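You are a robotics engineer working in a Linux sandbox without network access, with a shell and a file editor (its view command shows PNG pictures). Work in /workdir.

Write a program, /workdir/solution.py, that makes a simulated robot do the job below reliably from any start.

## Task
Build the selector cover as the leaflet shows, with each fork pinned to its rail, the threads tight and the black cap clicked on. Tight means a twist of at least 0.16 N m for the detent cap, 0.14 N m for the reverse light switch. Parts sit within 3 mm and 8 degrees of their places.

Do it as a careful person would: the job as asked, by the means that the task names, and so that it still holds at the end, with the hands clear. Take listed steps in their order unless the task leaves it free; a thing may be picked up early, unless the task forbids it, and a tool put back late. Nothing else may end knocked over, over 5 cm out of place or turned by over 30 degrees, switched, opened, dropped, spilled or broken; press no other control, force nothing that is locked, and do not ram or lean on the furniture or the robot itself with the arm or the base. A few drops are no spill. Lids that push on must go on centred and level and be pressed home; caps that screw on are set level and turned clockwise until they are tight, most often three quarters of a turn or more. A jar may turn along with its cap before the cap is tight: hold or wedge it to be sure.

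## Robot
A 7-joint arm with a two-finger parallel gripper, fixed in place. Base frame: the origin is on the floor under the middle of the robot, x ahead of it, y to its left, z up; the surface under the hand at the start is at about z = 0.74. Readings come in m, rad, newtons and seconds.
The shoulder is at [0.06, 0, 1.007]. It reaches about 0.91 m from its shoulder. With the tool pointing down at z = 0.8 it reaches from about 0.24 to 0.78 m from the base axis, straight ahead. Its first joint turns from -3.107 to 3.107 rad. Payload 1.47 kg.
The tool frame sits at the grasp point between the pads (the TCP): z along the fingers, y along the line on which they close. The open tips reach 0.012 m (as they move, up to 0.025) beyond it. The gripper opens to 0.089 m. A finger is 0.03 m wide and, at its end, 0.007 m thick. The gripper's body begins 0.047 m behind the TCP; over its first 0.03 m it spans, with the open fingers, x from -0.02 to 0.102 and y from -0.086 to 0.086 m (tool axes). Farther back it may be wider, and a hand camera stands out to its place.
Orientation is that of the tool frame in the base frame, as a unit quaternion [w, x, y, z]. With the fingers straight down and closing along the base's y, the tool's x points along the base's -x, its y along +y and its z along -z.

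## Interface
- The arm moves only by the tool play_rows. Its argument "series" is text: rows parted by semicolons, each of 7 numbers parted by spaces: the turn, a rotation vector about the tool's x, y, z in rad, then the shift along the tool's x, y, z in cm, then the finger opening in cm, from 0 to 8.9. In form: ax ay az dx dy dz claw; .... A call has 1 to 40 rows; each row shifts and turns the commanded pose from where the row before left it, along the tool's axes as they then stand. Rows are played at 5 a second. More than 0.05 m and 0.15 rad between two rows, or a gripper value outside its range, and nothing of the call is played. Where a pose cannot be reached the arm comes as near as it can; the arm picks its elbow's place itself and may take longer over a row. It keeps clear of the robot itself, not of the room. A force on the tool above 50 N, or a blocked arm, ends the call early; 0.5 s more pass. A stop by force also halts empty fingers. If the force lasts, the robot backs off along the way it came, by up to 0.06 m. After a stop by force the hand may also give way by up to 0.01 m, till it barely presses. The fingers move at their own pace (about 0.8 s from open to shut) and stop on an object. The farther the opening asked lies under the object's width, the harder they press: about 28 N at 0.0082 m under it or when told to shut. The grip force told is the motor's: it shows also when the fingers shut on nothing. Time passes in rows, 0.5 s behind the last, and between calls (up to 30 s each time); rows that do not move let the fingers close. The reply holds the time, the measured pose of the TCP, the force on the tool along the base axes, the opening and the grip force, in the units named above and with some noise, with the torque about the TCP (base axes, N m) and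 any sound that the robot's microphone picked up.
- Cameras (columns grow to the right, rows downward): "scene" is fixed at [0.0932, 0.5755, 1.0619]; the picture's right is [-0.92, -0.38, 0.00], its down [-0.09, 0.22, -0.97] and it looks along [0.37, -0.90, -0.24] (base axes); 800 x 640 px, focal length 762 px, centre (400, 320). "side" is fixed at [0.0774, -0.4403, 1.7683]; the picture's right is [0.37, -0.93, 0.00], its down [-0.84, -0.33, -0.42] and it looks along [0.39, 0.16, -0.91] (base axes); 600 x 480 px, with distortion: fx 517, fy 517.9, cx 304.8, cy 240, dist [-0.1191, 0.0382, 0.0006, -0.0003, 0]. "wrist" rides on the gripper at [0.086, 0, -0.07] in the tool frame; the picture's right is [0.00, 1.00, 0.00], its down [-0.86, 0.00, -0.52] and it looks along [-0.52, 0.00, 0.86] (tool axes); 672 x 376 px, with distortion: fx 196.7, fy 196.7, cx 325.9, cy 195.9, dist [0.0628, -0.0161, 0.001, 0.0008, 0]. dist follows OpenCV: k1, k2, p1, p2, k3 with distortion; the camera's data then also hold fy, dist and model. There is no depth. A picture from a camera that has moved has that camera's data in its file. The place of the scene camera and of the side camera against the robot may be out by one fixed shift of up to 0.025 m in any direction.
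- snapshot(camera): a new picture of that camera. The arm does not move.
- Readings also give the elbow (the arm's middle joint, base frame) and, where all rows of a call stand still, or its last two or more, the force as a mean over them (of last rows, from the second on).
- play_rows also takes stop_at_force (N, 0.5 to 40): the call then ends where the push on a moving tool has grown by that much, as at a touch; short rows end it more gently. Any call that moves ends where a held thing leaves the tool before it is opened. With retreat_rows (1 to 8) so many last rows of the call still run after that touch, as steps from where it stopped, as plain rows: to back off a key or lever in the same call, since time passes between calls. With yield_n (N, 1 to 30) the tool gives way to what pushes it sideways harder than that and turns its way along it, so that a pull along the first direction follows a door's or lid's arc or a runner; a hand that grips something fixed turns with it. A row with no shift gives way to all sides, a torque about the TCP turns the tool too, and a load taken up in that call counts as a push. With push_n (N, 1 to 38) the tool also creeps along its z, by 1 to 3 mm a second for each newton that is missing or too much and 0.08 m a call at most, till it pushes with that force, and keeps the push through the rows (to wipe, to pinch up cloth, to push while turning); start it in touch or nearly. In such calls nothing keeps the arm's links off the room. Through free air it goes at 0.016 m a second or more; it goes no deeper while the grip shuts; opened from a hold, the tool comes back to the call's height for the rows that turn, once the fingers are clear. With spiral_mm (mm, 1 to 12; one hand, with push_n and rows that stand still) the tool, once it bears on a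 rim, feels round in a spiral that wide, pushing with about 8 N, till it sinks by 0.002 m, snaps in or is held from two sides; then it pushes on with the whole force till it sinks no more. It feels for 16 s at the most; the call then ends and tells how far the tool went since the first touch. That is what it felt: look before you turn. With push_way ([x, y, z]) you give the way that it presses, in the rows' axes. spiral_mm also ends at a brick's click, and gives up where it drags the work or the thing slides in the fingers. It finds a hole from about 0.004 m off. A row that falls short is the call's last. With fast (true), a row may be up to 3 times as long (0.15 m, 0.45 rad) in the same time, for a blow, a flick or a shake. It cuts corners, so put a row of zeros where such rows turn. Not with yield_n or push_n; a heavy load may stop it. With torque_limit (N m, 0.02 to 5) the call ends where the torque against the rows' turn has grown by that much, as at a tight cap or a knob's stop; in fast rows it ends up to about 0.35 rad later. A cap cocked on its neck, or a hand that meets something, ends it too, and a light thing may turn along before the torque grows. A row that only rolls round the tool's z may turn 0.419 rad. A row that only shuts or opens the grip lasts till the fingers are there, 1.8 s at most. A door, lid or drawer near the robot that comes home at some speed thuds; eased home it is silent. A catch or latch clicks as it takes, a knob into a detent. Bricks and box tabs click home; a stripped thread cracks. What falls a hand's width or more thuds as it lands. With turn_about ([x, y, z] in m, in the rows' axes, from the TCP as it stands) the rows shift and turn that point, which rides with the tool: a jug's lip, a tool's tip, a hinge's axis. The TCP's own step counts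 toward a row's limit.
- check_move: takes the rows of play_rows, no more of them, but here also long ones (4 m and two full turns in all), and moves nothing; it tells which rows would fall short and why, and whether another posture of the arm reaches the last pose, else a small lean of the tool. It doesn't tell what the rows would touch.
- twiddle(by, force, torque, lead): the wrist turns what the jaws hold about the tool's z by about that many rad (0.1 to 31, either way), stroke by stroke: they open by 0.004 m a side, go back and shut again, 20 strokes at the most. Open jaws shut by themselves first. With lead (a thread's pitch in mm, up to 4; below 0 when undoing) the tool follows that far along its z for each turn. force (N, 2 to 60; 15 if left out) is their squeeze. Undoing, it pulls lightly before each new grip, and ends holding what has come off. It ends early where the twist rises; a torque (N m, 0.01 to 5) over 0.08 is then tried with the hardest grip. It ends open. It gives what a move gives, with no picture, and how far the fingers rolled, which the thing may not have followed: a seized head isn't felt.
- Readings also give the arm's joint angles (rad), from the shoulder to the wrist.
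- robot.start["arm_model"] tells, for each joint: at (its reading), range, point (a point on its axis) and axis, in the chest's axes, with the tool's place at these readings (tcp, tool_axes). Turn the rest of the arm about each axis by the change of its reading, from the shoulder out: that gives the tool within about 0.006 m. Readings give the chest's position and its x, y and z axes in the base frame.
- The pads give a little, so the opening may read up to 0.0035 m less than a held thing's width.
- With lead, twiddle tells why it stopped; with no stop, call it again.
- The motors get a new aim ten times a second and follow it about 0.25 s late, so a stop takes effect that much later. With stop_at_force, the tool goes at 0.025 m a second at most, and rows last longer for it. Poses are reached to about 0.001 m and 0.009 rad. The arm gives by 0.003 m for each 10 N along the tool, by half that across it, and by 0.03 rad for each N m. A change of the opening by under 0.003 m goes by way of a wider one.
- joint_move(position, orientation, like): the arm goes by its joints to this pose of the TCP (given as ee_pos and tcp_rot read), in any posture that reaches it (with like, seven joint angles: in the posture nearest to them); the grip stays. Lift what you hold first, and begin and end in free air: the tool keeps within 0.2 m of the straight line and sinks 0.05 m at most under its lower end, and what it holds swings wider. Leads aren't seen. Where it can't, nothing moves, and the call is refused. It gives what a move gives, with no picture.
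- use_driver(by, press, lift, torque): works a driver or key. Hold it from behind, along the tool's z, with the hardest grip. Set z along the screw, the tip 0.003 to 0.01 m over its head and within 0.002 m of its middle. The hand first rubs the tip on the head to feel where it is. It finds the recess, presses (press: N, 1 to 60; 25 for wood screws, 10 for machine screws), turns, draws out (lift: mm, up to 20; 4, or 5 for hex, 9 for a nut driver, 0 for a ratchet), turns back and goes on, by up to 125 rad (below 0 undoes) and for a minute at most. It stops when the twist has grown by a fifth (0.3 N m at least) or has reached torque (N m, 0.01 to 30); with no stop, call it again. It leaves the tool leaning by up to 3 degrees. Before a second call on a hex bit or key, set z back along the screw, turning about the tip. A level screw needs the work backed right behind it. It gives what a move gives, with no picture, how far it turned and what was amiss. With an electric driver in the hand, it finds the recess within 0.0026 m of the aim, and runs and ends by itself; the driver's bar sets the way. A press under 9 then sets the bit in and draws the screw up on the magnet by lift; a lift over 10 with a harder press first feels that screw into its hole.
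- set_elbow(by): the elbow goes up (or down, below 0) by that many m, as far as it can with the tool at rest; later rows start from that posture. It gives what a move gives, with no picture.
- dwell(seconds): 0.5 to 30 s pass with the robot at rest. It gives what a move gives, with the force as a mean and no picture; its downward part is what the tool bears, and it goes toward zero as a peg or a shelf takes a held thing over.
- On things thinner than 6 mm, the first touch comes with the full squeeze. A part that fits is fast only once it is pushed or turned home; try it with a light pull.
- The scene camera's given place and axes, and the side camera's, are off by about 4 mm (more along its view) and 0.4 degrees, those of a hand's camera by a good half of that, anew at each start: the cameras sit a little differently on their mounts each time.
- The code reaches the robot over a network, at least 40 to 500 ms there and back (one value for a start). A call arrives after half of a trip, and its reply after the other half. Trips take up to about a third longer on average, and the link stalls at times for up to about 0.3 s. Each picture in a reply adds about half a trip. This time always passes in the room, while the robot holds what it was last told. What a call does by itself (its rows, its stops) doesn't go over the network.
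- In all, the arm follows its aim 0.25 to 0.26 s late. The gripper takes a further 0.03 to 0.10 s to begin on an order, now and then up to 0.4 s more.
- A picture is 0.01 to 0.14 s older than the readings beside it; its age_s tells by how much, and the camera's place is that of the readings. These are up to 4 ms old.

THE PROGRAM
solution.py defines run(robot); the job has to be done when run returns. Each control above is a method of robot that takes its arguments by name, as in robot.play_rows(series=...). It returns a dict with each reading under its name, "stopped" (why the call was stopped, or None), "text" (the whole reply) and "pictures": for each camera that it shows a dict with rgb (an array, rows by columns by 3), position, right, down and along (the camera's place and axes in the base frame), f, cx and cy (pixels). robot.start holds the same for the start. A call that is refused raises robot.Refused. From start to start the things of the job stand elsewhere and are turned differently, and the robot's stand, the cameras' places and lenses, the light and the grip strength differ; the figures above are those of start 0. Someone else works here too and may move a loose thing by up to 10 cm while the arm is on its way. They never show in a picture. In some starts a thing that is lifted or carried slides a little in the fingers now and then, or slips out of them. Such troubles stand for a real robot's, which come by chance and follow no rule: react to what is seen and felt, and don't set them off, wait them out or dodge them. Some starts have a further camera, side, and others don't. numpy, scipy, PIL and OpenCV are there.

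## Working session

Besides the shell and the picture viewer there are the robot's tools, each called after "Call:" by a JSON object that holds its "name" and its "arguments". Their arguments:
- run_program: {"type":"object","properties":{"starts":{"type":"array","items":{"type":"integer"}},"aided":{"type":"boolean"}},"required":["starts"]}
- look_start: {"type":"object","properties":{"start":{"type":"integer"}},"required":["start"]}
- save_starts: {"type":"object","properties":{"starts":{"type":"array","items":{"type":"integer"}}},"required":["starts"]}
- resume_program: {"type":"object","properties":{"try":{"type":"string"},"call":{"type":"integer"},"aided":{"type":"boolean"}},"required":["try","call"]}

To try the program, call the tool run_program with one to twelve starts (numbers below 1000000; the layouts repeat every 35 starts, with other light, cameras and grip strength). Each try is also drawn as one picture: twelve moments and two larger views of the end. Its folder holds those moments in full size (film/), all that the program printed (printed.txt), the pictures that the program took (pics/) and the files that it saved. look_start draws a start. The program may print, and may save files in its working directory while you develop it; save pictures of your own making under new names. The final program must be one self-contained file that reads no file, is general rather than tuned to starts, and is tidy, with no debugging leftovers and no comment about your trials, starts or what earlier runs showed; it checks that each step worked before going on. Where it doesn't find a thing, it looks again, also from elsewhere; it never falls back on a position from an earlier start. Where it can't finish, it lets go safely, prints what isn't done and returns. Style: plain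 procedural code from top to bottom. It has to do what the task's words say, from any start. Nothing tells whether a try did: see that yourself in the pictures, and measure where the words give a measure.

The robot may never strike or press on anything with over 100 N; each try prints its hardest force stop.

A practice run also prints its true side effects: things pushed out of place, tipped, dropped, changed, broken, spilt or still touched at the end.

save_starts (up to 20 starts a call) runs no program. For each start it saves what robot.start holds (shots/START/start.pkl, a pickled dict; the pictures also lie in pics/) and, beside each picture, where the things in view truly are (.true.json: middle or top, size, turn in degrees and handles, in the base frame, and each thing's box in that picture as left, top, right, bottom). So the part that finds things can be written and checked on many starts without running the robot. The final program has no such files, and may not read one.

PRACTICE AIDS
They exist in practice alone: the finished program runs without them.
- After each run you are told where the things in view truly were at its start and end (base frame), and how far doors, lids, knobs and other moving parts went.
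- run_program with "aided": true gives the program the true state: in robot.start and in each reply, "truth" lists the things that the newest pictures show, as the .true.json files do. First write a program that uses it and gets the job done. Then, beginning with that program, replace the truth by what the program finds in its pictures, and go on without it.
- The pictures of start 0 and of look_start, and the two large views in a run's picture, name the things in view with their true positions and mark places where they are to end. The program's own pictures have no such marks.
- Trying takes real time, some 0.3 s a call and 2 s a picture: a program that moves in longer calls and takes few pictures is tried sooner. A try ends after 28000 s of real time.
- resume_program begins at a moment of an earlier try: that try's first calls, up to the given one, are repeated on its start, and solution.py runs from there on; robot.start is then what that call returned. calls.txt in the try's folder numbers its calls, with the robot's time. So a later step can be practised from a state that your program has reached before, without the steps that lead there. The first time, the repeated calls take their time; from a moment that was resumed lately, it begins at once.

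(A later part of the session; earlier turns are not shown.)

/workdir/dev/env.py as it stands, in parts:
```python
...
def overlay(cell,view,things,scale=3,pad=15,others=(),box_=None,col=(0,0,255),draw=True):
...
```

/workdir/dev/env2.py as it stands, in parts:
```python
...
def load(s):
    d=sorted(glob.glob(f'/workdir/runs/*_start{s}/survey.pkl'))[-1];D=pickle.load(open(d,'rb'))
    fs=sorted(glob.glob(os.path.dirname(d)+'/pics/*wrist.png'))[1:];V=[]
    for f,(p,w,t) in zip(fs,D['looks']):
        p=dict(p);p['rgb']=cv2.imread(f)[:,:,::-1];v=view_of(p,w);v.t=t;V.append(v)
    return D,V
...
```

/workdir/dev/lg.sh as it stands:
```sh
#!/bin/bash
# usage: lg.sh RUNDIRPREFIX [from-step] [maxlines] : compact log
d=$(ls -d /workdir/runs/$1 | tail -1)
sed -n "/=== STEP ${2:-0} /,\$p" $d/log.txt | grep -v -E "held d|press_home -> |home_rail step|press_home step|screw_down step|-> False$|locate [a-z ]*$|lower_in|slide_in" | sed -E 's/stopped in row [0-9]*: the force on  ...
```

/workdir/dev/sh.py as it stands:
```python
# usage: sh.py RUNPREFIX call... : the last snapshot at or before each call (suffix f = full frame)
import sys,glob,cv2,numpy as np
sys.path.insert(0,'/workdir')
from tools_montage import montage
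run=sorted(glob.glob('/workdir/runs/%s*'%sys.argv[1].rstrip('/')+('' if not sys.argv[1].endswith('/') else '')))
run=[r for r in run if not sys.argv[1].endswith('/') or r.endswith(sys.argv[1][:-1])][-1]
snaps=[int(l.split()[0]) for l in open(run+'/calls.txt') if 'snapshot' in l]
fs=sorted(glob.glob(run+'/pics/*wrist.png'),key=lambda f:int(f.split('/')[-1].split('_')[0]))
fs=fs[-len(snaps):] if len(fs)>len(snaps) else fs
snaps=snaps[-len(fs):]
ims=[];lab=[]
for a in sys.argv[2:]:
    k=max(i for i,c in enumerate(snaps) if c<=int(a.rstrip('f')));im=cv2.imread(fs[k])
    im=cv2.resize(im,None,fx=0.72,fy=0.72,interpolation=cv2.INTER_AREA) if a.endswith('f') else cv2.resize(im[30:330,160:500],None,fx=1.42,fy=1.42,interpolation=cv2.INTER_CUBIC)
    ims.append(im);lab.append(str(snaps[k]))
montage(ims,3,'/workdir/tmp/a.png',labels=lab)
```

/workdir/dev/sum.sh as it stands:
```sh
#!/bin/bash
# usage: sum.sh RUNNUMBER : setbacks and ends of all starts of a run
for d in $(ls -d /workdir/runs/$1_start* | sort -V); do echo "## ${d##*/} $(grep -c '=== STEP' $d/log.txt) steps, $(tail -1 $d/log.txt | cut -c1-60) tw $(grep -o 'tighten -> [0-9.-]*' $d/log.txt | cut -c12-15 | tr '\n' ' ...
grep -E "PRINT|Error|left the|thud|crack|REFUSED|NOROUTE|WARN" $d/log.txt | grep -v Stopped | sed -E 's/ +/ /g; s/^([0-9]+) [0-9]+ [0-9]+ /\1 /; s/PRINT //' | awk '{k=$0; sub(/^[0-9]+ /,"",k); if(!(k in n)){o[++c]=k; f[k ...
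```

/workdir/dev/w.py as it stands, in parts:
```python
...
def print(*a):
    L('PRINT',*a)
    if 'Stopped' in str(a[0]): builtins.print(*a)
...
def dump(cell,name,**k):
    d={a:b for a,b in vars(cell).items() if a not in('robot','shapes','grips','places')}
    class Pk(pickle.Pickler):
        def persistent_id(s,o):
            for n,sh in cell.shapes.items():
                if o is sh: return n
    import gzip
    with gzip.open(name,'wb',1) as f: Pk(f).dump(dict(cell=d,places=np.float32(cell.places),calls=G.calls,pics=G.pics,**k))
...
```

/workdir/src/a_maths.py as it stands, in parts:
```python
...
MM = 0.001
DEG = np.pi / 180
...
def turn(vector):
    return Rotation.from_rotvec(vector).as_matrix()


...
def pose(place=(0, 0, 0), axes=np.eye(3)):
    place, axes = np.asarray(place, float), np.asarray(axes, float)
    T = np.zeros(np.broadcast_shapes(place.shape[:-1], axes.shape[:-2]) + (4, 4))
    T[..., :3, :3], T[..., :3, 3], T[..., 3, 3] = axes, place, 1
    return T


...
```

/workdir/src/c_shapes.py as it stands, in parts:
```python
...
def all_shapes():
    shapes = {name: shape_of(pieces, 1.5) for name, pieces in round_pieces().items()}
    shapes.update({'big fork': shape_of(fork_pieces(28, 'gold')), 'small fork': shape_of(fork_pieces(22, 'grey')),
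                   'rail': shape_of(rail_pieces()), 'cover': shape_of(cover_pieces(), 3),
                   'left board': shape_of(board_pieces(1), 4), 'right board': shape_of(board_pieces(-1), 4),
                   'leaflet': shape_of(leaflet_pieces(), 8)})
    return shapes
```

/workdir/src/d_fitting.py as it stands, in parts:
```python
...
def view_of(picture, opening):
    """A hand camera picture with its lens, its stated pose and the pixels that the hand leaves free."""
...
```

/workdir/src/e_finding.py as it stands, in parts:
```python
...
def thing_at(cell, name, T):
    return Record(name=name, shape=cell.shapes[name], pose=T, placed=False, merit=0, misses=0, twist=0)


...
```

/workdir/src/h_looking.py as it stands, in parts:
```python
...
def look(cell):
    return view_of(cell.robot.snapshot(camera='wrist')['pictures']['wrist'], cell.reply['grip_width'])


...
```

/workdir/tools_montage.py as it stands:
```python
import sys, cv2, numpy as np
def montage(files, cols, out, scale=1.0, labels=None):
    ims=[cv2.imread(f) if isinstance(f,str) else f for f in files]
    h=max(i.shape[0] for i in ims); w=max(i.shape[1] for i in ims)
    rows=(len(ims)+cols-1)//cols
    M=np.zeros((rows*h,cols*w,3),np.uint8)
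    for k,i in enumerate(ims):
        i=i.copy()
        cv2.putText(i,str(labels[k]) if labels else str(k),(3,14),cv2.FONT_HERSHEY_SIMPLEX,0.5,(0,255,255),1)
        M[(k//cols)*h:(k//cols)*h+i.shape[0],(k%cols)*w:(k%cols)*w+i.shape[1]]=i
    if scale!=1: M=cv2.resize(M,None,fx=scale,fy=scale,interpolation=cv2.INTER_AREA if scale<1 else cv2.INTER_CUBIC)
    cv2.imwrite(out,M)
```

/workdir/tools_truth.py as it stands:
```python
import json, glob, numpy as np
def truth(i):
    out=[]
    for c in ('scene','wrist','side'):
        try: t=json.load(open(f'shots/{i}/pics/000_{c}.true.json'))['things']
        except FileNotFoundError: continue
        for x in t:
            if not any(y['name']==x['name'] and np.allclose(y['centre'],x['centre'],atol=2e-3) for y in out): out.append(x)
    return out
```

Call:
{"name": "run_program", "arguments": {"starts": [0,1,2,3,5,6,7,23]}}

```text
start 0: the program ran to its end; ended at 414 s after 218 calls; force stops 0; side effects: selector fork1 is still touched; picture: runs/025_start0/film.png
truly, at the start (base frame, m): selector cover middle [0.524, -0.335, 0.771], turned -94.0 degrees; big shift fork middle [0.374, 0.118, 0.771], turned 179.0 degrees; selector rail middle [0.392, -0.044, 0.758], turned -177.0 degrees; fork pin middle [0.276, 0.034, 0.747], turned -2.0 degrees; detent plunger middle [0.417, -0.405, 0.759], turned -94.0 degrees; detent spring middle [0.361, 0.08, 0.745], turned -180.0 degrees; small shift fork middle [0.397, -0.458, 0.768], turned 12.0 degrees; selector rail middle [0.477, -0.623, 0.758], turned 32.0 degrees; fork pin middle [0.361, -0.389, 0.757], turned -102.0 degrees; detent plunger middle [0.598, -0.59, 0.759], turned -85.0 degrees; detent spring middle [0.271, -0.334, 0.748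], turned 165.0 degrees; interlock plunger middle [0.589, -0.046, 0.747], turned 62.0 degrees; detent cap middle [0.291, -0.217, 0.759], turned -177.0 degrees; detent cap middle [0.5, -0.497, 0.769], turned -38.0 degrees; reverse light switch middle [0.292, -0.395, 0.76], turned 119.0 degrees; breather cap middle [0.38, -0.35, 0.747], turned 86.0 degrees
truly, at the end (base frame, m): selector cover middle [0.524, -0.335, 0.771], turned -94.0 degrees; big shift fork middle [0.522, -0.263, 0.785], turned -94.0 degrees; selector rail middle [0.392, -0.044, 0.758], turned -177.0 degrees; fork pin middle [0.276, 0.034, 0.747], turned -2.0 degrees; detent plunger middle [0.417, -0.405, 0.759], turned -94.0 degrees; detent spring middle [0.361, 0.08, 0.745], turned -180.0 degrees; small shift fork middle [0.5, -0.125, 0.834], turned -160.0 degrees; selector rail middle [0.477, -0.623, 0.758], turned 32.0 degrees; fork pin middle [0.361, -0.389, 0.757], turned -102.0 degrees; detent plunger middle [0.598, -0.59, 0.759], turned -85.0 degrees; detent spring middle [0.271, -0.334, 0.748], turned 165.0 degrees; interlock plunger middle [0.589, -0.046, 0.747], turned 62.0 degrees; detent cap middle [0.291, -0.217, 0.759], turned -177.0 degrees; detent cap middle [0.5, -0.497, 0.769], turned -38.0 degrees; reverse light switch middle [0.292, -0.395, 0.76], turned 119.0 degrees; breather cap middle [0.38, -0.35, 0.747], turned 86.0 degrees
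Stopped: the small fork could not be fitted. Not done: small fork, rail, rail, pin, pin, interlock, plunger, plunger, spring, spring, cap, cap, switch, breather.

start 1: the program ran to its end; ended at 1539 s after 977 calls; force stops 0; side effects: none; picture: runs/025_start1/film.png
truly, at the start (base frame, m): selector cover middle [0.517, 0.172, 0.771], turned 54.0 degrees; big shift fork middle [0.453, 0.385, 0.781], turned 123.0 degrees; selector rail middle [0.355, 0.527, 0.754], turned 122.0 degrees; fork pin middle [0.343, 0.097, 0.757], turned -63.0 degrees; detent plunger middle [0.186, 0.306, 0.759], turned -151.0 degrees; detent spring middle [0.339, 0.397, 0.758], turned -124.0 degrees; small shift fork middle [0.643, 0.296, 0.768], turned 41.0 degrees; selector rail middle [0.716, -0.106, 0.757], turned -115.0 degrees; fork pin middle [0.859, 0.039, 0.757], turned -54.0 degrees; detent plunger middle [0.583, 0.05, 0.759], turned -131.0 degrees; detent spring middle [0.637, -0.134, 0.748], turned 26.0 degrees; interlock plunger middle [0.225, 0.253, 0.747], turned 108.0 degrees; detent cap middle [0.158, 0.433, 0.759], turned -150.0 degrees; detent cap middle [0.504, -0.015, 0.759], turned -55.0 degrees; reverse light switch middle [0.803, 0.141, 0.76], turned -114.0 degrees; breather cap middle [0.832, 0.085, 0.747], turned 103.0 degrees
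truly, at the end (base frame, m): selector cover middle [0.517, 0.172, 0.771], turned 54.0 degrees; big shift fork middle [0.506, 0.138, 0.799], turned 53.0 degrees; selector rail middle [0.545, 0.194, 0.78], turned 54.0 degrees; fork pin middle [0.554, 0.187, 0.787], turned -114.0 degrees; detent plunger middle [0.456, 0.174, 0.803], turned -153.0 degrees; small shift fork middle [0.546, 0.193, 0.796], turned 53.0 degrees; selector rail middle [0.504, 0.139, 0.78], turned 54.0 degrees; fork pin middle [0.514, 0.132, 0.787], turned -88.0 degrees; interlock plunger middle [0.56, 0.141, 0.78], turned 54.0 degrees; detent cap middle [0.497, 0.229, 0.813], turned -153.0 degrees; detent cap middle [0.456, 0.174, 0.813], turned -15.0 degrees; reverse light switch middle [0.494, 0.077, 0.78], turned -70.0 degrees; breather cap middle [0.601, 0.222, 0.774], turned 148.0 degrees; first grey parts board middle [0.313, 0.377, 0.753], turned -45.0 degrees; selector leaflet middle [0.729, 0.507, 0.873], turned -66.0 degrees; second grey parts board middle [0.702, -0.012, 0.753], turned -45.0 degrees

start 2: the program ran to its end; ended at 1446 s after 882 calls; force stops 0; side effects: none; picture: runs/025_start2/film.png
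truly, at the start (base frame, m): selector cover middle [0.599, 0.354, 0.771], turned -45.0 degrees; big shift fork middle [0.431, 0.344, 0.771], turned 125.0 degrees; selector rail middle [0.25, 0.556, 0.755], turned 79.0 degrees; fork pin middle [0.559, 0.135, 0.757], turned 20.0 degrees; detent plunger middle [0.344, 0.345, 0.769], turned -13.0 degrees; detent spring middle [0.316, 0.303, 0.748], turned 10.0 degrees; small shift fork middle [0.437, 0.243, 0.768], turned 75.0 degrees; selector rail middle [0.724, -0.011, 0.757], turned -119.0 degrees; fork pin middle [0.88, 0.131, 0.757], turned 13.0 degrees; detent plunger middle [0.756, 0.303, 0.759], turned -42.0 degrees; detent spring middle [0.549, 0.178, 0.748], turned 163.0 degrees; interlock plunger middle [0.264, 0.408, 0.757], turned -14.0 degrees; detent cap middle [0.443, 0.414, 0.769], turned 44.0 degrees; detent cap middle [0.803, 0.092, 0.769], turned -4.0 degrees; reverse light switch middle [0.602, 0.186, 0.76], turned 56.0 degrees; breather cap middle [0.513, 0.219, 0.747], turned -163.0 degrees
truly, at the end (base frame, m): selector cover middle [0.599, 0.354, 0.771], turned -45.0 degrees; big shift fork middle [0.567, 0.371, 0.799], turned -45.0 degrees; selector rail middle [0.568, 0.372, 0.78], turned -45.0 degrees; fork pin middle [0.608, 0.316, 0.787], turned -98.0 degrees; detent plunger middle [0.658, 0.365, 0.803], turned -143.0 degrees; small shift fork middle [0.615, 0.323, 0.796], turned -45.0 degrees; selector rail middle [0.616, 0.323, 0.78], turned -45.0 degrees; fork pin middle [0.56, 0.364, 0.787], turned 45.0 degrees; detent plunger middle [0.61, 0.414, 0.803], turned 4.0 degrees; interlock plunger middle [0.561, 0.317, 0.78], turned 135.0 degrees; detent cap middle [0.61, 0.414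, 0.813], turned -38.0 degrees; detent cap middle [0.658, 0.365, 0.813], turned 43.0 degrees; reverse light switch middle [0.508, 0.392, 0.78], turned 38.0 degrees; breather cap middle [0.635, 0.264, 0.774], turned 9.0 degrees; selector leaflet middle [0.744, 0.594, 0.873], turned -56.0 degrees; second grey parts board middle [0.738, 0.094, 0.753], turned -45.0 degrees

start 3: the program ran to its end; ended at 1510 s after 884 calls; force stops 0; side effects: none; picture: runs/025_start3/film.png
truly, at the start (base frame, m): selector cover middle [0.648, 0.217, 0.771], turned 48.0 degrees; big shift fork middle [0.575, 0.431, 0.761], turned 70.0 degrees; selector rail middle [0.258, 0.523, 0.753], turned 52.0 degrees; fork pin middle [0.535, 0.453, 0.757], turned 99.0 degrees; detent plunger middle [0.318, 0.223, 0.759], turned -140.0 degrees; detent spring middle [0.47, 0.081, 0.748], turned -158.0 degrees; small shift fork middle [0.688, -0.156, 0.768], turned 69.0 degrees; selector rail middle [0.886, -0.176, 0.752], turned -140.0 degrees; fork pin middle [0.781, 0.152, 0.757], turned 126.0 degrees; detent plunger middle [0.496, 0.152, 0.759], turned -26.0 degrees; detent spring middle [0.703, -0.045, 0.758], turned -62.0 degrees; interlock plunger middle [0.266, 0.269, 0.747], turned 67.0 degrees; detent cap middle [0.43, 0.191, 0.759], turned 169.0 degrees; detent cap middle [0.575, 0.022, 0.759], turned -140.0 degrees; reverse light switch middle [0.617, -0.05, 0.76], turned 103.0 degrees; breather cap middle [0.866, 0.093, 0.747], turned 123.0 degrees
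truly, at the end (base frame, m): selector cover middle [0.648, 0.218, 0.771], turned 48.0 degrees; big shift fork middle [0.633, 0.185, 0.799], turned 48.0 degrees; selector rail middle [0.678, 0.236, 0.78], turned 48.0 degrees; fork pin middle [0.641, 0.178, 0.787], turned 32.0 degrees; detent plunger middle [0.634, 0.276, 0.803], turned 180.0 degrees; small shift fork middle [0.679, 0.236, 0.796], turned 48.0 degrees; selector rail middle [0.632, 0.186, 0.78], turned 48.0 degrees; fork pin middle [0.687, 0.229, 0.787], turned 48.0 degrees; detent plunger middle [0.588, 0.226, 0.803], turned 79.0 degrees; interlock plunger middle [0.688, 0.182, 0.78], turned 48.0 degrees; detent cap middle [0.588, 0.226, 0.813], turned -161.0 degrees; detent cap middle [0.634, 0.276, 0.813], turned 131.0 degrees; reverse light switch middle [0.616, 0.125, 0.78], turned 121.0 degrees; breather cap middle [0.737, 0.259, 0.774], turned 179.0 degrees; second grey parts board middle [0.773, -0.012, 0.753], turned -45.0 degrees; selector leaflet middle [0.846, 0.432, 0.873], turned -32.0 degrees

start 5: the program ran to its end; ended at 1304 s after 773 calls; force stops 0; side effects: none; picture: runs/025_start5/film.png
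truly, at the start (base frame, m): selector cover middle [0.486, 0.525, 0.771], turned -51.0 degrees; big shift fork middle [0.361, 0.435, 0.771], turned -54.0 degrees; selector rail middle [0.144, 0.551, 0.758], turned 33.0 degrees; fork pin middle [0.2, 0.701, 0.756], turned 21.0 degrees; detent plunger middle [0.078, 0.537, 0.759], turned -154.0 degrees; detent spring middle [0.135, 0.627, 0.758], turned 91.0 degrees; small shift fork middle [0.715, 0.105, 0.768], turned -73.0 degrees; selector rail middle [0.672, 0.401, 0.748], turned 78.0 degrees; fork pin middle [0.404, 0.266, 0.757], turned -180.0 degrees; detent plunger middle [0.422, 0.196, 0.759], turned -54.0 degrees; detent spring middle [0.558, 0.313, 0.758], turned 101.0 degrees; interlock plunger middle [0.308, 0.758, 0.747], turned 73.0 degrees; detent cap middle [0.112, 0.494, 0.759], turned -17.0 degrees; detent cap middle [0.64, 0.045, 0.754], turned 46.0 degrees; reverse light switch middle [0.518, 0.136, 0.76], turned -16.0 degrees; breather cap middle [0.627, 0.127, 0.757], turned -125.0 degrees
truly, at the end (base frame, m): selector cover middle [0.486, 0.525, 0.771], turned -51.0 degrees; big shift fork middle [0.456, 0.545, 0.799], turned -52.0 degrees; selector rail middle [0.458, 0.546, 0.78], turned -51.0 degrees; fork pin middle [0.491, 0.485, 0.787], turned -152.0 degrees; detent plunger middle [0.547, 0.53, 0.803], turned 133.0 degrees; detent spring middle [0.547, 0.53, 0.82], turned 28.0 degrees; small shift fork middle [0.499, 0.492, 0.796], turned -51.0 degrees; selector rail middle [0.5, 0.493, 0.78], turned -51.0 degrees; fork pin middle [0.449, 0.539, 0.787], turned 57.0 degrees; interlock plunger middle [0.445, 0.492, 0.78], turned 129.0 degrees; detent cap middle [0.504, 0.583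, 0.813], turned -76.0 degrees; detent cap middle [0.64, 0.045, 0.754], turned 46.0 degrees; reverse light switch middle [0.518, 0.136, 0.76], turned -16.0 degrees; breather cap middle [0.627, 0.127, 0.757], turned -125.0 degrees; selector leaflet middle [0.625, 0.75, 0.873], turned -38.0 degrees; first grey parts board middle [0.205, 0.63, 0.753], turned -46.0 degrees
Stopped: the cap could not be fitted. Not done: cap, cap, switch, breather.

start 6: the program ran to its end; ended at 845 s after 441 calls; force stops 0; side effects: selector pin0 is still touched; picture: runs/025_start6/film.png
truly, at the start (base frame, m): selector cover middle [0.528, -0.23, 0.771], turned -90.0 degrees; big shift fork middle [0.47, 0.111, 0.781], turned 84.0 degrees; selector rail middle [0.594, 0.043, 0.748], turned -102.0 degrees; fork pin middle [0.392, 0.166, 0.756], turned 27.0 degrees; detent plunger middle [0.381, 0.013, 0.769], turned 72.0 degrees; detent spring middle [0.512, 0.04, 0.758], turned -115.0 degrees; small shift fork middle [0.547, -0.428, 0.778], turned -136.0 degrees; selector rail middle [0.265, -0.393, 0.748], turned 8.0 degrees; fork pin middle [0.445, -0.373, 0.757], turned 5.0 degrees; detent plunger middle [0.588, -0.49, 0.759], turned -62.0 degrees; detent spring middle [0.345, -0.353, 0.748], turned -63.0 degrees; interlock plunger middle [0.357, -0.3, 0.747], turned 133.0 degrees; detent cap middle [0.61, -0.074, 0.759], turned -43.0 degrees; detent cap middle [0.371, -0.462, 0.769], turned 76.0 degrees; reverse light switch middle [0.418, -0.202, 0.76], turned 51.0 degrees; breather cap middle [0.367, -0.669, 0.747], turned -88.0 degrees
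truly, at the end (base frame, m): selector cover middle [0.528, -0.23, 0.771], turned -90.0 degrees; big shift fork middle [0.517, -0.196, 0.799], turned -90.0 degrees; selector rail middle [0.519, -0.196, 0.78], turned -90.0 degrees; fork pin middle [0.432, -0.029, 0.834], turned 164.0 degrees; detent plunger middle [0.381, 0.014, 0.769], turned 72.0 degrees; detent spring middle [0.512, 0.04, 0.758], turned -115.0 degrees; small shift fork middle [0.517, -0.264, 0.796], turned -90.0 degrees; selector rail middle [0.519, -0.264, 0.78], turned -90.0 degrees; fork pin middle [0.517, -0.197, 0.801], turned 83.0 degrees; detent plunger middle [0.588, -0.49, 0.759], turned -62.0 degrees; detent spring middle [0.345, -0.353, 0.748], turned -63.0 degrees; interlock plunger middle [0.357, -0.3, 0.747], turned 133.0 degrees; detent cap middle [0.61, -0.074, 0.759], turned -43.0 degrees; detent cap middle [0.371, -0.462, 0.769], turned 76.0 degrees; reverse light switch middle [0.496, -0.024, 0.77], turned -33.0 degrees; breather cap middle [0.367, -0.669, 0.747], turned -88.0 degrees
Stopped: the pin could not be fitted. Not done: pin, pin, interlock, plunger, plunger, spring, spring, cap, cap, switch, breather.

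start 7: the program ran to its end; ended at 1366 s after 853 calls; force stops 0; side effects: none; picture: runs/025_start7/film.png
truly, at the start (base frame, m): selector cover middle [0.471, 0.4, 0.771], turned -45.0 degrees; big shift fork middle [0.307, 0.38, 0.771], turned -116.0 degrees; selector rail middle [0.215, 0.555, 0.758], turned -138.0 degrees; fork pin middle [0.363, 0.583, 0.757], turned 172.0 degrees; detent plunger middle [0.326, 0.595, 0.769], turned 123.0 degrees; detent spring middle [0.04, 0.539, 0.745], turned -44.0 degrees; small shift fork middle [0.698, 0.273, 0.768], turned 26.0 degrees; selector rail middle [0.646, 0.034, 0.755], turned -103.0 degrees; fork pin middle [0.398, 0.284, 0.757], turned -148.0 degrees; detent plunger middle [0.345, 0.204, 0.759], turned 87.0 degrees; detent spring middle [0.454, 0.256, 0.748], turned -162.0 degrees; interlock plunger middle [0.186, 0.416, 0.757], turned -139.0 degrees; detent cap middle [0.102, 0.645, 0.759], turned 162.0 degrees; detent cap middle [0.373, 0.148, 0.759], turned -77.0 degrees; reverse light switch middle [0.461, 0.072, 0.76], turned -26.0 degrees; breather cap middle [0.419, 0.117, 0.747], turned 85.0 degrees
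truly, at the end (base frame, m): selector cover middle [0.471, 0.4, 0.771], turned -45.0 degrees; big shift fork middle [0.438, 0.416, 0.799], turned -45.0 degrees; selector rail middle [0.488, 0.369, 0.78], turned -45.0 degrees; fork pin middle [0.431, 0.409, 0.787], turned 144.0 degrees; detent plunger middle [0.482, 0.46, 0.803], turned -95.0 degrees; small shift fork middle [0.487, 0.369, 0.796], turned -44.0 degrees; selector rail middle [0.44, 0.417, 0.78], turned -45.0 degrees; fork pin middle [0.48, 0.362, 0.787], turned -149.0 degrees; detent plunger middle [0.53, 0.412, 0.803], turned -140.0 degrees; interlock plunger middle [0.433, 0.363, 0.78], turned 135.0 degrees; detent cap middle [0.53, 0.412, 0.813], turned 162.0 degrees; detent cap middle [0.482, 0.46, 0.813], turned 17.0 degrees; reverse light switch middle [0.38, 0.437, 0.78], turned -102.0 degrees; breather cap middle [0.508, 0.31, 0.774], turned 101.0 degrees; second grey parts board middle [0.595, 0.165, 0.753], turned -45.0 degrees; selector leaflet middle [0.687, 0.601, 0.873], turned -25.0 degrees

start 23: the program ran to its end; ended at 995 s after 556 calls; force stops 0; side effects: none; picture: runs/025_start23/film.png
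truly, at the start (base frame, m): selector cover middle [0.45, 0.008, 0.771], turned -160.0 degrees; big shift fork middle [0.677, 0.029, 0.771], turned 166.0 degrees; selector rail middle [0.454, 0.434, 0.754], turned 22.0 degrees; fork pin middle [0.318, 0.191, 0.757], turned -12.0 degrees; detent plunger middle [0.618, 0.169, 0.759], turned 11.0 degrees; detent spring middle [0.673, 0.169, 0.748], turned -109.0 degrees; small shift fork middle [0.57, -0.149, 0.778], turned -134.0 degrees; selector rail middle [0.489, -0.345, 0.763], turned -90.0 degrees; fork pin middle [0.419, 0.142, 0.757], turned 32.0 degrees; detent plunger middle [0.505, -0.416, 0.759], turned -141.0 degrees; detent spring middle [0.509, -0.17, 0.758], turned 145.0 degrees; interlock plunger middle [0.456, 0.192, 0.757], turned 0.0 degrees; detent cap middle [0.655, 0.324, 0.759], turned 167.0 degrees; detent cap middle [0.356, -0.193, 0.759], turned -116.0 degrees; reverse light switch middle [0.511, -0.235, 0.77], turned -30.0 degrees; breather cap middle [0.627, -0.305, 0.747], turned 159.0 degrees
truly, at the end (base frame, m): selector cover middle [0.45, 0.008, 0.771], turned -160.0 degrees; big shift fork middle [0.478, 0.03, 0.799], turned -160.0 degrees; selector rail middle [0.479, 0.029, 0.78], turned -160.0 degrees; fork pin middle [0.48, 0.026, 0.798], turned -75.0 degrees; detent plunger middle [0.618, 0.169, 0.759], turned 11.0 degrees; detent spring middle [0.673, 0.169, 0.748], turned -109.0 degrees; small shift fork middle [0.414, 0.006, 0.796], turned -160.0 degrees; selector rail middle [0.415, 0.005, 0.78], turned 20.0 degrees; fork pin middle [0.473, 0.049, 0.799], turned 13.0 degrees; detent spring middle [0.509, -0.168, 0.758], turned 145.0 degrees; interlock plunger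 middle [0.456, 0.192, 0.757], turned 0.0 degrees; detent cap middle [0.655, 0.324, 0.759], turned 167.0 degrees; detent cap middle [0.356, -0.193, 0.759], turned -116.0 degrees; reverse light switch middle [0.511, -0.233, 0.77], turned -30.0 degrees; breather cap middle [0.627, -0.305, 0.747], turned 159.0 degrees; first grey parts board middle [0.484, 0.292, 0.753], turned -92.0 degrees
Stopped: the pin could not be fitted. Not done: pin, interlock, plunger, plunger, spring, spring, cap, cap, switch, breather.
```

```bash
cd /workdir; bash dev/sum.sh 025
```

```text
## 025_start0 2 steps, 218 414 90  END mem 283.12 tw 
   175 small fork: the hand met something on its way down x8
## 025_start1 15 steps, 977 1539 118  END mem 292.916 tw 0.22 0.25 0.06 0.22 
   274 rail: the rail does not go through its fork 
## 025_start2 15 steps, 882 1446 104  END mem 282.004 tw 0.26 0.24 0.23 
## 025_start3 15 steps, 884 1510 131  END mem 292.844 tw 0.25 0.23 0.21 
## 025_start5 12 steps, 773 1304 122  END mem 275.692 tw 0.03 
   140 NOROUTE [ 0.56 0.75 0.83 -0.2 -0.21 -0.77] [0.95 0.66 0.86 0.07 0.25 2.87] 
   140 rail: there is no clear way for the arm 
   413 interlock: the interlock does not go into its seat 
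   730 NOROUTE [ 1.05 0.71 0.87 0. -0. -0.65] [ 0.91 0.73 0.87 0.25 -0.07 1.31] 
   730 cap: there is no clear way for the arm x8
   736 NOROUTE [ 0.83 0.68 0.86 0. -0. -0.43] [ 0.91 0.73 0.87 0.25 -0.07 1.31] 
   742 NOROUTE [ 1.01 0.66 0.85 0. -0. -0.09] [ 0.91 0.73 0.87 0.25 -0.07 1.31] x3
   748 NOROUTE [ 0.9 0.64 0.85 0. -0. -0.5 ] [ 0.91 0.73 0.87 0.25 -0.07 1.31] x3
## 025_start6 5 steps, 441 845 106  END mem 286.456 tw 
   90 big fork: the big fork is no longer where it was 
   359 pin: the pin is not in line with its seat 
   379 pin: the hand met something on its way down x7
## 025_start7 15 steps, 853 1366 126  END mem 307.692 tw 0.24 0.22 0.20 
## 025_start23 6 steps, 556 995 192  END mem 312.548 tw 
   167 rail: the hand met something on its way down 
   217 rail: the cover is not where it was 
   277 HEARD ['stopped in row 8: the held thing left the tool; the commanded pose is now the measured one'] 
   277 rail: the rail slipped out of the fingers 
   392 pin: the pin is not in line with its seat x2
   471 pin: there is no room to push the pin 
   485 pin: the pin is no longer where it was x8
```

```bash
cd /workdir; bash dev/lg.sh 025_start0 0 40;  bash dev/lg.sh 025_start6 4 22; bash dev/lg.sh 025_start23 2 75
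```

```text
73 122 78 === STEP 0 big fork
80 165 79 locate -> <big fork [374 118 740.] tilt 0 m0.67>
80 165 80 next_move -> <plan c0.5 lift 0.0 hold [7.17 0 35.14] r[119.27 119.27 15.7 ]>
80 165 80 pick_up
87 180 80 shut_on -> w 24.2 f 24 F [-0.3, 0.5, 0.1]
96 196 80 STOP force F [-0.5, 0.0, 0.2] left 5.3
96 196 80 feel -> True tool [-34.79 -25.13 64.1 ] F [0.04 -0.5 0.2 ]
97 204 80 SPIRAL [-34.38 -26.51 60.5 ] ['the tool went since the first touch: [-0.0014, 0.0, -0.0034]'] stopped in row 3: it sank and bears 
105 215 81 inspect -> [0.11 0.06 -0.14] r[0.07 -0.03 -0.52]
105 215 81 === STEP 1 small fork
111 222 81 locate -> <small fork [397 -459 740.] tilt 0 m0.65>
111 222 81 next_move -> <plan c1.4 lift 0.0 hold [-1.8 0 35.19] r[110.4 110.4 29.58]>
111 222 81 pick_up
116 234 82 shut_on -> w 24.4 f 28 F [0.3, -0.8, -0.2]
124 248 82 STOP force F [0.1, 0.1, -0.3] left 5.5
124 248 82 feel -> True tool [33.74 -26.67 62 ] F [-0.11 0.09 -0.3 ]
125 254 82 SPIRAL [33.03 -27.83 60.9 ] ['the tool went since the first touch: [0.0, 0.0006, -0.0013]'] stopped in row 3: it sank and bears a
132 264 82 STOP force F [-0.9, -0.2, 0.1] left 6.4
132 264 82 feel -> True tool [34.12 -26.48 62.4 ] F [0.27 -0.88 0.1 ]
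133 274 82 SPIRAL [32.96 -29.58 60.8 ] ['the tool went since the first touch: [-0.0033, 0.0017, -0.0015]'] stopped in row 3: it sank and bea
140 284 82 STOP force F [-0.3, -0.1, 0.1] left 5.0
140 284 82 feel -> True tool [35.52 -26.75 62.4 ] F [0.12 -0.29 0.1 ]
141 293 82 SPIRAL [32.8 -29.07 60.7 ] ['the tool went since the first touch: [-0.0018, 0.0028, -0.0015]'] stopped in row 3: it sank and bear
150 305 83 STOP force F [-0.2, 0.3, 1.2] left 6.1
150 305 83 feel -> True tool [33.47 -27.59 61.9 ] F [-0.28 -0.22 1.2 ]
151 313 83 SPIRAL [33.8 -29.27 61 ] ['the tool went since the first touch: [-0.0021, -0.0002, -0.0013]'] stopped in row 3: it sank and bears
160 324 83 STOP force F [0.1, 0.5, 0.5] left 5.6
160 324 83 feel -> True tool [33.22 -26.48 61.7 ] F [-0.51 0.06 0.5 ]
161 332 83 SPIRAL [33.24 -29.29 60.9 ] ['the tool went since the first touch: [-0.0019, 0.0007, -0.0009]'] stopped in row 3: it sank and bea
169 342 83 STOP force F [0.2, -0.4, -0.8] left 5.9
169 342 83 feel -> True tool [34.83 -27.93 62.4 ] F [0.38 0.23 -0.8 ]
170 352 83 SPIRAL [33.53 -28.03 60.8 ] ['the tool went since the first touch: [0.0, 0.0011, -0.0014]'] stopped in row 3: it sank and bears a
175 357 83 STOP force F [-0.8, -1.9, 0.7] left 26.4
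175 357 83 PRINT small fork: the hand met something on its way down
175 357 83 recover
176 358 83 put_aside
176 358 84 set_down <plan c0.4 lift 0.0 hold [-1.21 0.04 35.06] r[110.16 110.44 29.98]>
181 367 84 STOP force F [0.4, -0.4, 0.5] left 28.4
181 367 84 PRINT small fork: the hand met something on its way down
181 367 84 recover
304 564 91 === STEP 4 pin
310 572 91 locate -> <pin [444 -373 739.] tilt 1 m0.57>
310 572 92 next_move -> <plan c0.2 lift 0.0 hold [-0 0 49.39] r[45.08 -174.26 -0 ]>
310 572 92 pick_up
314 584 92 shut_on -> w 12.8 f 20 F [0.4, 0.7, 0.1]
322 600 92 STOP force F [-0.9, 0.1, 1.0] left 23.2
322 600 92 feel -> True tool [-32.89 -24.88 100.1 ] F [-0.1 -0.9 1 ]
323 617 92 SPIRAL [-33.19 -24.78 93.9 ] ['the tool went since the first touch: [-0.0001, 0.0005, -0.0061]'] None
332 629 93 STOP force F [0.3, 0.4, 0.8] left 15.7
332 629 93 feel -> True tool [-33.32 -26.62 92.4 ] F [-0.4 0.3 0.8]
333 639 93 SPIRAL [-32.32 -27.72 83.6 ] ['the tool went since the first touch: [-0.0021, -0.0005, -0.0081]'] stopped in row 3: it sank and b
340 649 93 STOP force F [-0.2, 0.1, 0.8] left 16.9
340 649 93 feel -> True tool [-33.25 -24.84 93.3 ] F [-0.1 -0.2 0.8]
341 666 93 SPIRAL [-36.05 -21.94 85.3 ] ['the tool went since the first touch: [0.002, 0.0033, -0.0079]'] None
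350 680 93 STOP force F [-0.6, 0.0, -0.4] left 7.4
350 680 93 feel -> True tool [-32.77 -26.91 84.1 ] F [-0 -0.6 -0.4]
351 697 93 SPIRAL [-34.17 -25.91 79.7 ] ['the tool went since the first touch: [0.0009, 0.0014, -0.0021]'] None
359 707 94 PRINT pin: the pin is not in line with its seat
359 707 94 recover
368 718 94 locate -> <pin [384 182 758.] tilt 93 m0.63>
368 718 97 next_move -> <plan c6.2 lift 8.0 hold [11.72 -0 42.31] r[-87.85 -109.78 36.39]>
368 718 97 pick_up
144 270 140 === STEP 2 rail
144 270 140 clear_corridor [460 78 780.] tilt 0
156 285 144 pick_up
163 300 144 shut_on -> w 12.8 f 17 F [-0.1, 0.1, 0.3]
164 302 144 set_down <plan c0.0 lift 0.0 hold [-0 -0 47.39] r[103.62 -147.18 0 ]>
167 312 144 STOP force F [0.3, 0.7, 0.6] left 9.1
167 312 144 PRINT rail: the hand met something on its way down
167 312 144 recover
168 314 144 put_aside
168 314 145 set_down <plan c0.0 lift 0.0 hold [0.35 0.01 47.28] r[103.52 -147.04 -0.19]>
177 327 145 STOP force F [-0.4, -0.2, 0.2] left 1.4
177 327 145 feel -> True tool [38.84 173.57 56.1 ] F [0.44 0.05 0.2 ]
179 330 145 clear_corridor [460 78 780.] tilt 0
194 350 147 locate -> <rail [473 385 759.] tilt 6 m0.55>
194 350 148 next_move -> <plan c1.1 lift 0.0 hold [-39 -0 21.57] r[-126.24 -126.24 -2.27]>
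194 350 148 pick_up
201 362 148 shut_on -> w 11.8 f 17 F [-0.3, 0.7, -0.1]
211 389 149 feel -> False tool [-33.73 -80.94 61.5 ] F [0.38 -0.99 -2.9 ]
217 397 150 PRINT rail: the cover is not where it was
217 397 150 recover
219 399 150 refind_cover
236 424 155 inspect -> [0.25 -58.13 -0.73] r[0.4 0.18 0.25]
236 424 155 poke <rail [440 133 779.] tilt 0 m0.55> [431.42 156.16 775.1 ] [346.75 -937.96 -0 ] 0.0581 7
242 436 155 STOP force F [-0.1, 0.2, 0.0] left 50.4
242 436 155 feel -> True tool [-33.19 -145.78 58.9 ] F [0.02 -0.22 -0 ]
243 442 155 SPIRAL [-33.8 -101.31 59.1 ] ['the tool went since the first touch: [0.0158, -0.0413, -0.0001]'] stopped in row 3: it sank and b
245 444 155 poke -> 0
251 452 155 inspect -> [-0.13 0.37 -0.47] r[0.11 1.72 -0.39]
251 452 155 home_rail -> True
251 452 155 === STEP 3 rail
251 452 155 clear_corridor [397 55 780.] tilt 0
263 467 162 locate -> <rail [436 -343 763.] tilt 0 m0.52>
263 467 164 next_move -> <plan c0.7 lift 0.0 hold [23 -0 21.57] r[127.05 -127.05 0.5 ]>
263 467 164 pick_up
270 485 164 shut_on -> w 11.5 f 15 F [-1.6, 0.4, 10.0]
277 500 164 HEARD ['stopped in row 8: the held thing left the tool; the commanded pose is now the measured one']
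277 503 164 PRINT rail: the rail slipped out of the fingers
277 503 164 recover
279 506 165 clear_corridor [396 54 780.] tilt 0
293 524 168 locate -> <rail [337 189 750.] tilt 88 m0.50>
293 524 169 next_move -> <plan c0.4 lift 0.0 hold [23 -0 18.07] r[70.83 -70.83 68.27]>
293 524 169 pick_up
297 533 170 shut_on -> w 11.5 f 16 F [0.5, -0.1, 0.6]
300 537 170 cover moved [-0.21 -0.55 -0 ] r[-0 -0 -0.06]
307 548 170 STOP force F [-0.7, 0.8, -0.1] left 81.9
307 548 170 feel -> True tool [33.73 -165.53 57.8 ] F [0.38 -0.99 -0.1 ]
311 562 170 feel -> False tool [34.11 -82.12 57.9 ] F [-2.01 -0.54 -0.9 ]
319 572 171 inspect -> [-0.05 -44.07 -0.31] r[0.8 89.28 0.18]
333 601 172 inspect -> [1.24 -44.63 -0.88] r[0.41 39.45 1.17]
348 626 173 inspect -> [0.89 -44.76 -0.42] r[0.71 -2.21 0.72]
348 626 173 poke <rail [380 97 780.] tilt 2 m0.50> [371.26 119.66 775.28] [347.21 -937.79 -0 ] 0.0448 7
352 634 173 STOP force F [0.0, 0.7, -0.7] left 50.7
352 634 173 feel -> True tool [35.01 -145.81 60.2 ] F [-0.24 -0.66 -0.7 ]
353 638 173 SPIRAL [33.84 -139.19 60.7 ] ['the tool went since the first touch: [0.0032, -0.0057, 0.0004]'] stopped in row 3: it sank and be
354 644 173 SPIRAL [33.19 -101.2 60.9 ] ['the tool went since the first touch: [0.0132, -0.0355, -0.0006]'] stopped in row 3: it sank and be
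356 646 173 poke -> 0
362 654 174 inspect -> [0.2 0.41 -0.52] r[0.66 -2 -0.19]
362 654 174 home_rail -> True
362 654 174 === STEP 4 pin
368 661 174 locate -> <pin [318 191 739.] tilt 0 m0.62>
368 661 175 next_move -> <plan c0.3 lift 0.0 hold [0 0 49.39] r[138.4 115.09 0 ]>
368 661 175 pick_up
375 673 176 shut_on -> w 13.2 f 16 F [0.4, 1.4, 1.0]
383 685 176 STOP force F [0.6, 0.7, -0.3] left 23.5
383 685 176 feel -> True tool [-34.21 -15.66 99.3 ] F [-0.8 -0.45 -0.3 ]
384 692 176 SPIRAL [-32.88 -17.54 81.6 ] ['the tool went since the first touch: [-0.0018, 0.0016, -0.0174]'] stopped in row 3: it sank and b
392 701 176 PRINT pin: the pin is not in line with its seat
392 701 176 recover
400 710 177 locate -> <pin [473 -167 749.] tilt 0 m0.49>
400 710 178 next_move -> <plan c0.6 lift 1.3 hold [-5 0 49.39] r[22.1 178.64 0 ]>
400 710 178 pick_up
407 723 178 shut_on -> w 12.8 f 18 F [0.1, -0.1, 0.7]
414 737 179 STOP force F [0.1, 0.8, -0.7] left 15.5
414 737 179 feel -> True tool [-35.62 -19.08 97.1 ] F [-0.37 -0.72 -0.7 ]
415 755 179 SPIRAL [-34.56 -19.68 94.2 ] ['the tool went since the first touch: [-0.0007, 0.0003, -0.0022]'] None
```

```bash
cd /workdir; grep "held d" runs/025_start0/log.txt | head -8 | cut -c1-80; grep "held d" runs/025_start6/log.txt | tail -6| cut -c1-80; grep "held d" runs/025_start23/log.txt | tail -3| cut -c1-80; python dev/sh.py 025_start0/ 119 128 137 175f; cp tmp/a.png tmp/b.png; python dev/sh.py 025_start6/ 319 327 357; cp tmp/a.png tmp/c.png;  python dev/sh.py 025_start23/ 380 390 392; python - <<'EOF'
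import cv2,numpy as np
a,b,c=[cv2.imread(f'/workdir/tmp/{n}.png') for n in 'bca']
cv2.imwrite('/workdir/tmp/a.png',cv2.resize(np.vstack([a[:426],b,c]),None,fx=0.85,fy=0.85,interpolation=cv2.INTER_AREA))
EOF
```

```text
91 187 80   held d [-0.62  0.12 -0.31] [ 0.13 -0.06  0.09]
119 240 82   held d [0.34 0.04 0.14] [ 0.04 -0.32  0.04]
129 258 82   held d [ 0.03  0.03 -0.02] [ 0.03 -0.13  0.04]
137 277 82   held d [ 0.02  0.03 -0.01] [ 0.03 -0.06  0.03]
145 297 83   held d [-0.    0.02  0.  ] [ 0.02 -0.04  0.02]
155 316 83   held d [0.   0.01 0.02] [-0.    0.11  0.03]
165 335 83   held d [-0.    0.01  0.03] [-0.    0.07  0.02]
174 356 83   held d [0.07 0.   0.08] [-0.   -0.03  0.  ]
409 796 101   held d [-2.89  0.   -0.35] [  0.01 -13.74   0.  ]
415 806 102     held d [-0.07 -0.01 -0.05] [ 0.    0.02 -0.  ]
421 814 103     held d [-0.02 -0.01 -0.  ] [-0. -0. -0.]
427 823 104     held d [-0.02 -0.01 -0.  ] [-0.   -0.01 -0.  ]
433 832 105     held d [-0.01 -0.    0.01] [ 0.   -0.01  0.  ]
439 840 106     held d [-0.03 -0.   -0.01] [ 0. -0.  0.]
419 758 179   held d [-3.1  0.  -0.7] [  0.   -14.39   0.  ]
427 786 179   held d [-0.01  0.   -0.01] [0.   0.02 0.  ]
457 846 181   held d [-0.12  0.01  3.88] [ 0.01  0.66 -0.  ]Traceback (most recent call last):
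  File "<stdin>", line 3, in <module>
    return _nx.concatenate(arrs, 0, dtype=dtype, casting=casting)
           ~~~~~~~~~~~~~~~^^^^^^^^^^^^^^^^^^^^^^^^^^^^^^^^^^^^^^^
ValueError: all the input array dimensions except for the concatenation axis must match exactly, but along dimension 1, the array at index 0 has size 1452 and the array at index 1 has size 1449
```

View /workdir/tmp/a.png

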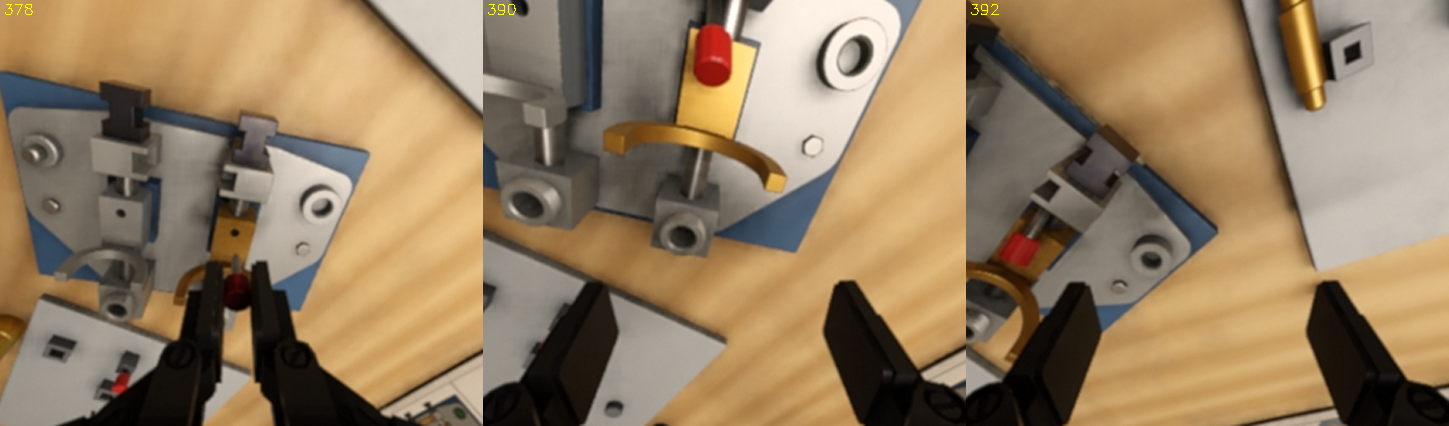

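```bash
cd /workdir; grep "held d" runs/025_start6/log.txt | awk '$1>310 && $1<360' | cut -c1-80; grep "held d" runs/025_start23/log.txt | awk '$1>370 && $1<420'| cut -c1-80; for s in 1 2 3 5 7; do grep "held d" runs/025_start$s/log.txt | sed -E 's/[][]/ /g' | awk -v s=$s '{if ($6*$6+$7*$7+$8*$8>1 || $10*$10>4) print s,$1,$6,$7,$8,"rot",$10}'; done
cat > dev/z.py <<'EOF'
# zoom on the fingers: z.py run:call ...
import sys,glob,cv2,numpy as np
sys.path.insert(0,'/workdir')
from tools_montage import montage
ims=[];lab=[]
for a in sys.argv[1:]:
    r,c=a.split(':');run='/workdir/runs/'+r.replace('_','_start')
    snaps=[int(l.split()[0]) for l in open(run+'/calls.txt') if 'snapshot' in l]
    fs=sorted(glob.glob(run+'/pics/*wrist.png'),key=lambda f:int(f.split('/')[-1].split('_')[0]))
    fs=fs[-len(snaps):] if len(fs)>len(snaps) else fs
    snaps=snaps[-len(fs):]
    k=max(i for i,x in enumerate(snaps) if x<=int(c));im=cv2.imread(fs[k])
    ims.append(cv2.resize(im[160:280,286:366],None,fx=3,fy=3,interpolation=cv2.INTER_CUBIC));lab.append(r+':'+str(snaps[k]))
montage(ims,6,'/workdir/tmp/a.png',labels=lab)
EOF
python dev/z.py 025_6:319 025_6:327 025_6:337 025_23:378 025_23:410 025_23:419 025_0:119 025_0:129 025_0:174 025_6:409 025_6:415 025_23:457
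```

```text
318 593 92   held d [-3.07  0.    0.01] [ -0. -14.  -0.]
327 621 93   held d [-0.08  0.01 -0.08] [0.   0.04 0.  ]
337 642 93   held d [-0.06 -0.   -0.07] [0.   0.03 0.  ]
345 670 93   held d [ 0.01 -0.01  0.01] [-0. -0.  0.]
378 677 176   held d [-3.06 -0.   -0.11] [ -0.   -13.81  -0.  ]
411 731 178   held d [-2.57  0.01  0.87] [  0.01 -14.91   0.  ]
419 758 179   held d [-3.1  0.  -0.7] [  0.   -14.39   0.  ]
1 166 -0.35 -0. 0.01 rot -8.27
1 489 0.11 -0.01 0.95 rot 13.43
1 518 0.17 0.01 3.18 rot -0.83
2 246 -2.13 -0.01 2.68 rot 2.86
2 403 -0.09 0. 7.03 rot 0.08
2 855 -0.2 0. -1.21 rot 6.94
3 443 0.16 0.01 5.69 rot -0.33
3 469 0.06 0. 5.23 rot -0.76
5 516 -0.37 -0.01 0.1 rot -6.08
5 546 -0.34 -0. -2.12 rot 14.23
7 440 -0.03 0.01 7.94 rot -0.38
7 467 0.86 -0. -0.51 rot -5.45
7 827 -0.41 -0. 0.11 rot -14.9
```

View /workdir/tmp/a.png

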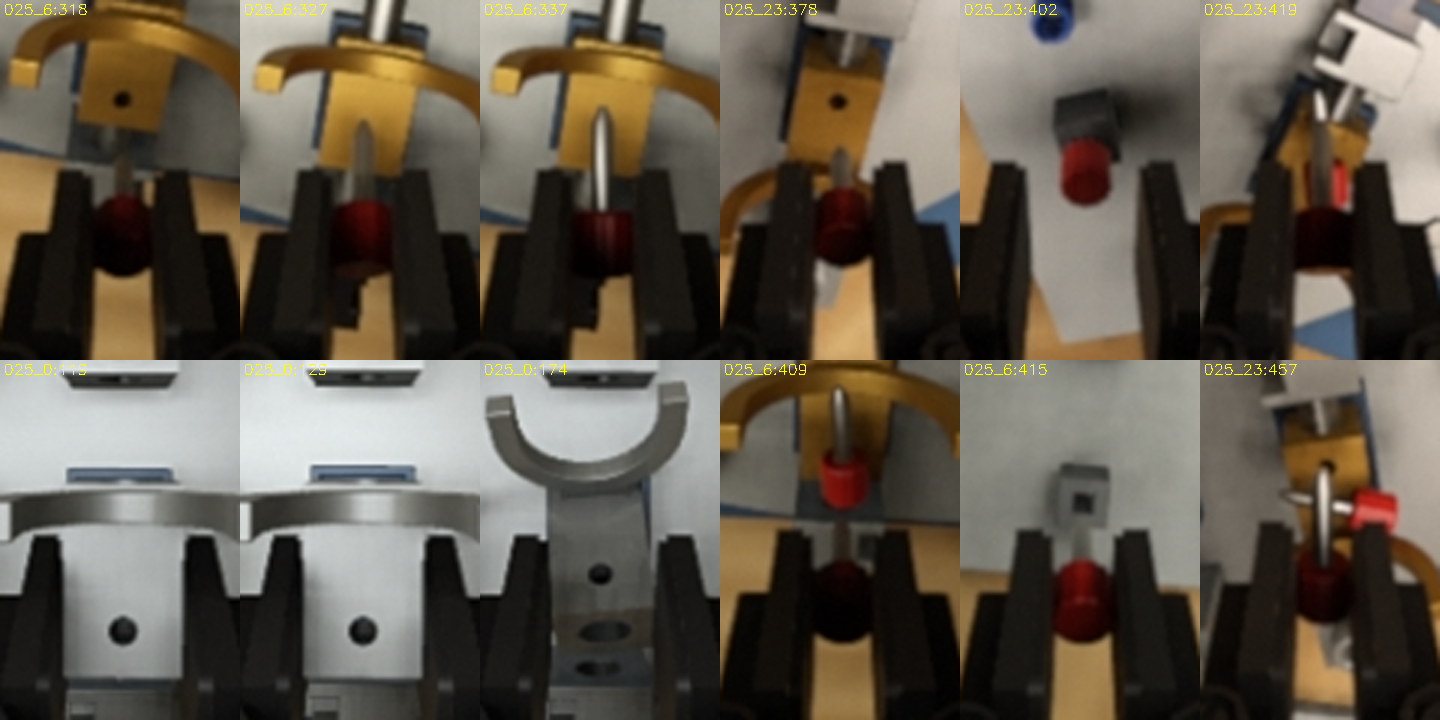

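```bash
cd /workdir; cat > dev/held_ds.py <<'EOF'
exec(open('/workdir/dev/env.py').read())
import re
def nums(s): return np.array([float(x) for x in re.findall(r'-?\d+\.?\d*',s)])
def snaps_of(run):
    snaps=[int(l.split()[0]) for l in open(run+'/calls.txt') if 'snapshot' in l]
    fs=sorted(glob.glob(run+'/pics/*wrist.png'),key=lambda f:int(f.split('/')[-1].split('_')[0]))[-len(snaps):]
    return dict(zip(snaps,fs))
out=[]
for run in sorted(glob.glob('/workdir/runs/025_start*')):
    S=snaps_of(run);looks=dict(zip(S,pickle.load(open(run+'/looks.pkl','rb'))));mount=pickle.load(open(run+'/survey0.pkl','rb'))['mount']
    for l in open(run+'/log.txt'):
        m=re.search(r'pick_up <([a-z ]+) \[.*hold \[(.*?)\] r\[(.*?)\]',l)
        if m: name=m.group(1);H=pose(nums(m.group(2))*MM,turn(nums(m.group(3))*DEG));k=0
        if 'held d' in l:
            c=int(l.split()[0]);p,w,t=looks[c]
            out.append(dict(run=run.split('start')[1],call=c,name=name,H=H,k=k,p=p,w=w,file=S[c],mount=mount,d=nums(l.split('held d')[1])));k+=1
pickle.dump(out,open('/workdir/tmp/held.pkl','wb'));print(len(out))
EOF
python dev/held_ds.py; cat > dev/h1.py <<'EOF'
exec(open('/workdir/dev/env.py').read())
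SH=all_shapes();D=pickle.load(open('/workdir/tmp/held.pkl','rb'))
def mk(e):
    p=dict(e['p']);p['rgb']=cv2.imread(e['file'])[:,:,::-1];v=view_of(p,e['w']);cell=Record(mount=e['mount'],shapes=SH)
    return cell,v,thing_at(cell,e['name'],v.tool@e['H'])
if __name__=='__main__':
    ims=[];lab=[]
    for e in D:
        if e['k']==0 and (np.linalg.norm(e['d'][:3])>1 or abs(e['d'][4])>2) and e['name']!='pin' or (e['name']=='pin' and e['k']==0 and e['run'] in '123'):
            cell,v,t=mk(e);ims.append(overlay(cell,v,[t],3,box_=(286,160,366,275)));lab.append('%s:%d %s'%(e['run'],e['call'],e['d'][[0,2,4]].round().astype(int)))
    montage(ims,6,'/workdir/tmp/a.png',labels=lab)
EOF
python dev/h1.py
```

```text
136
```

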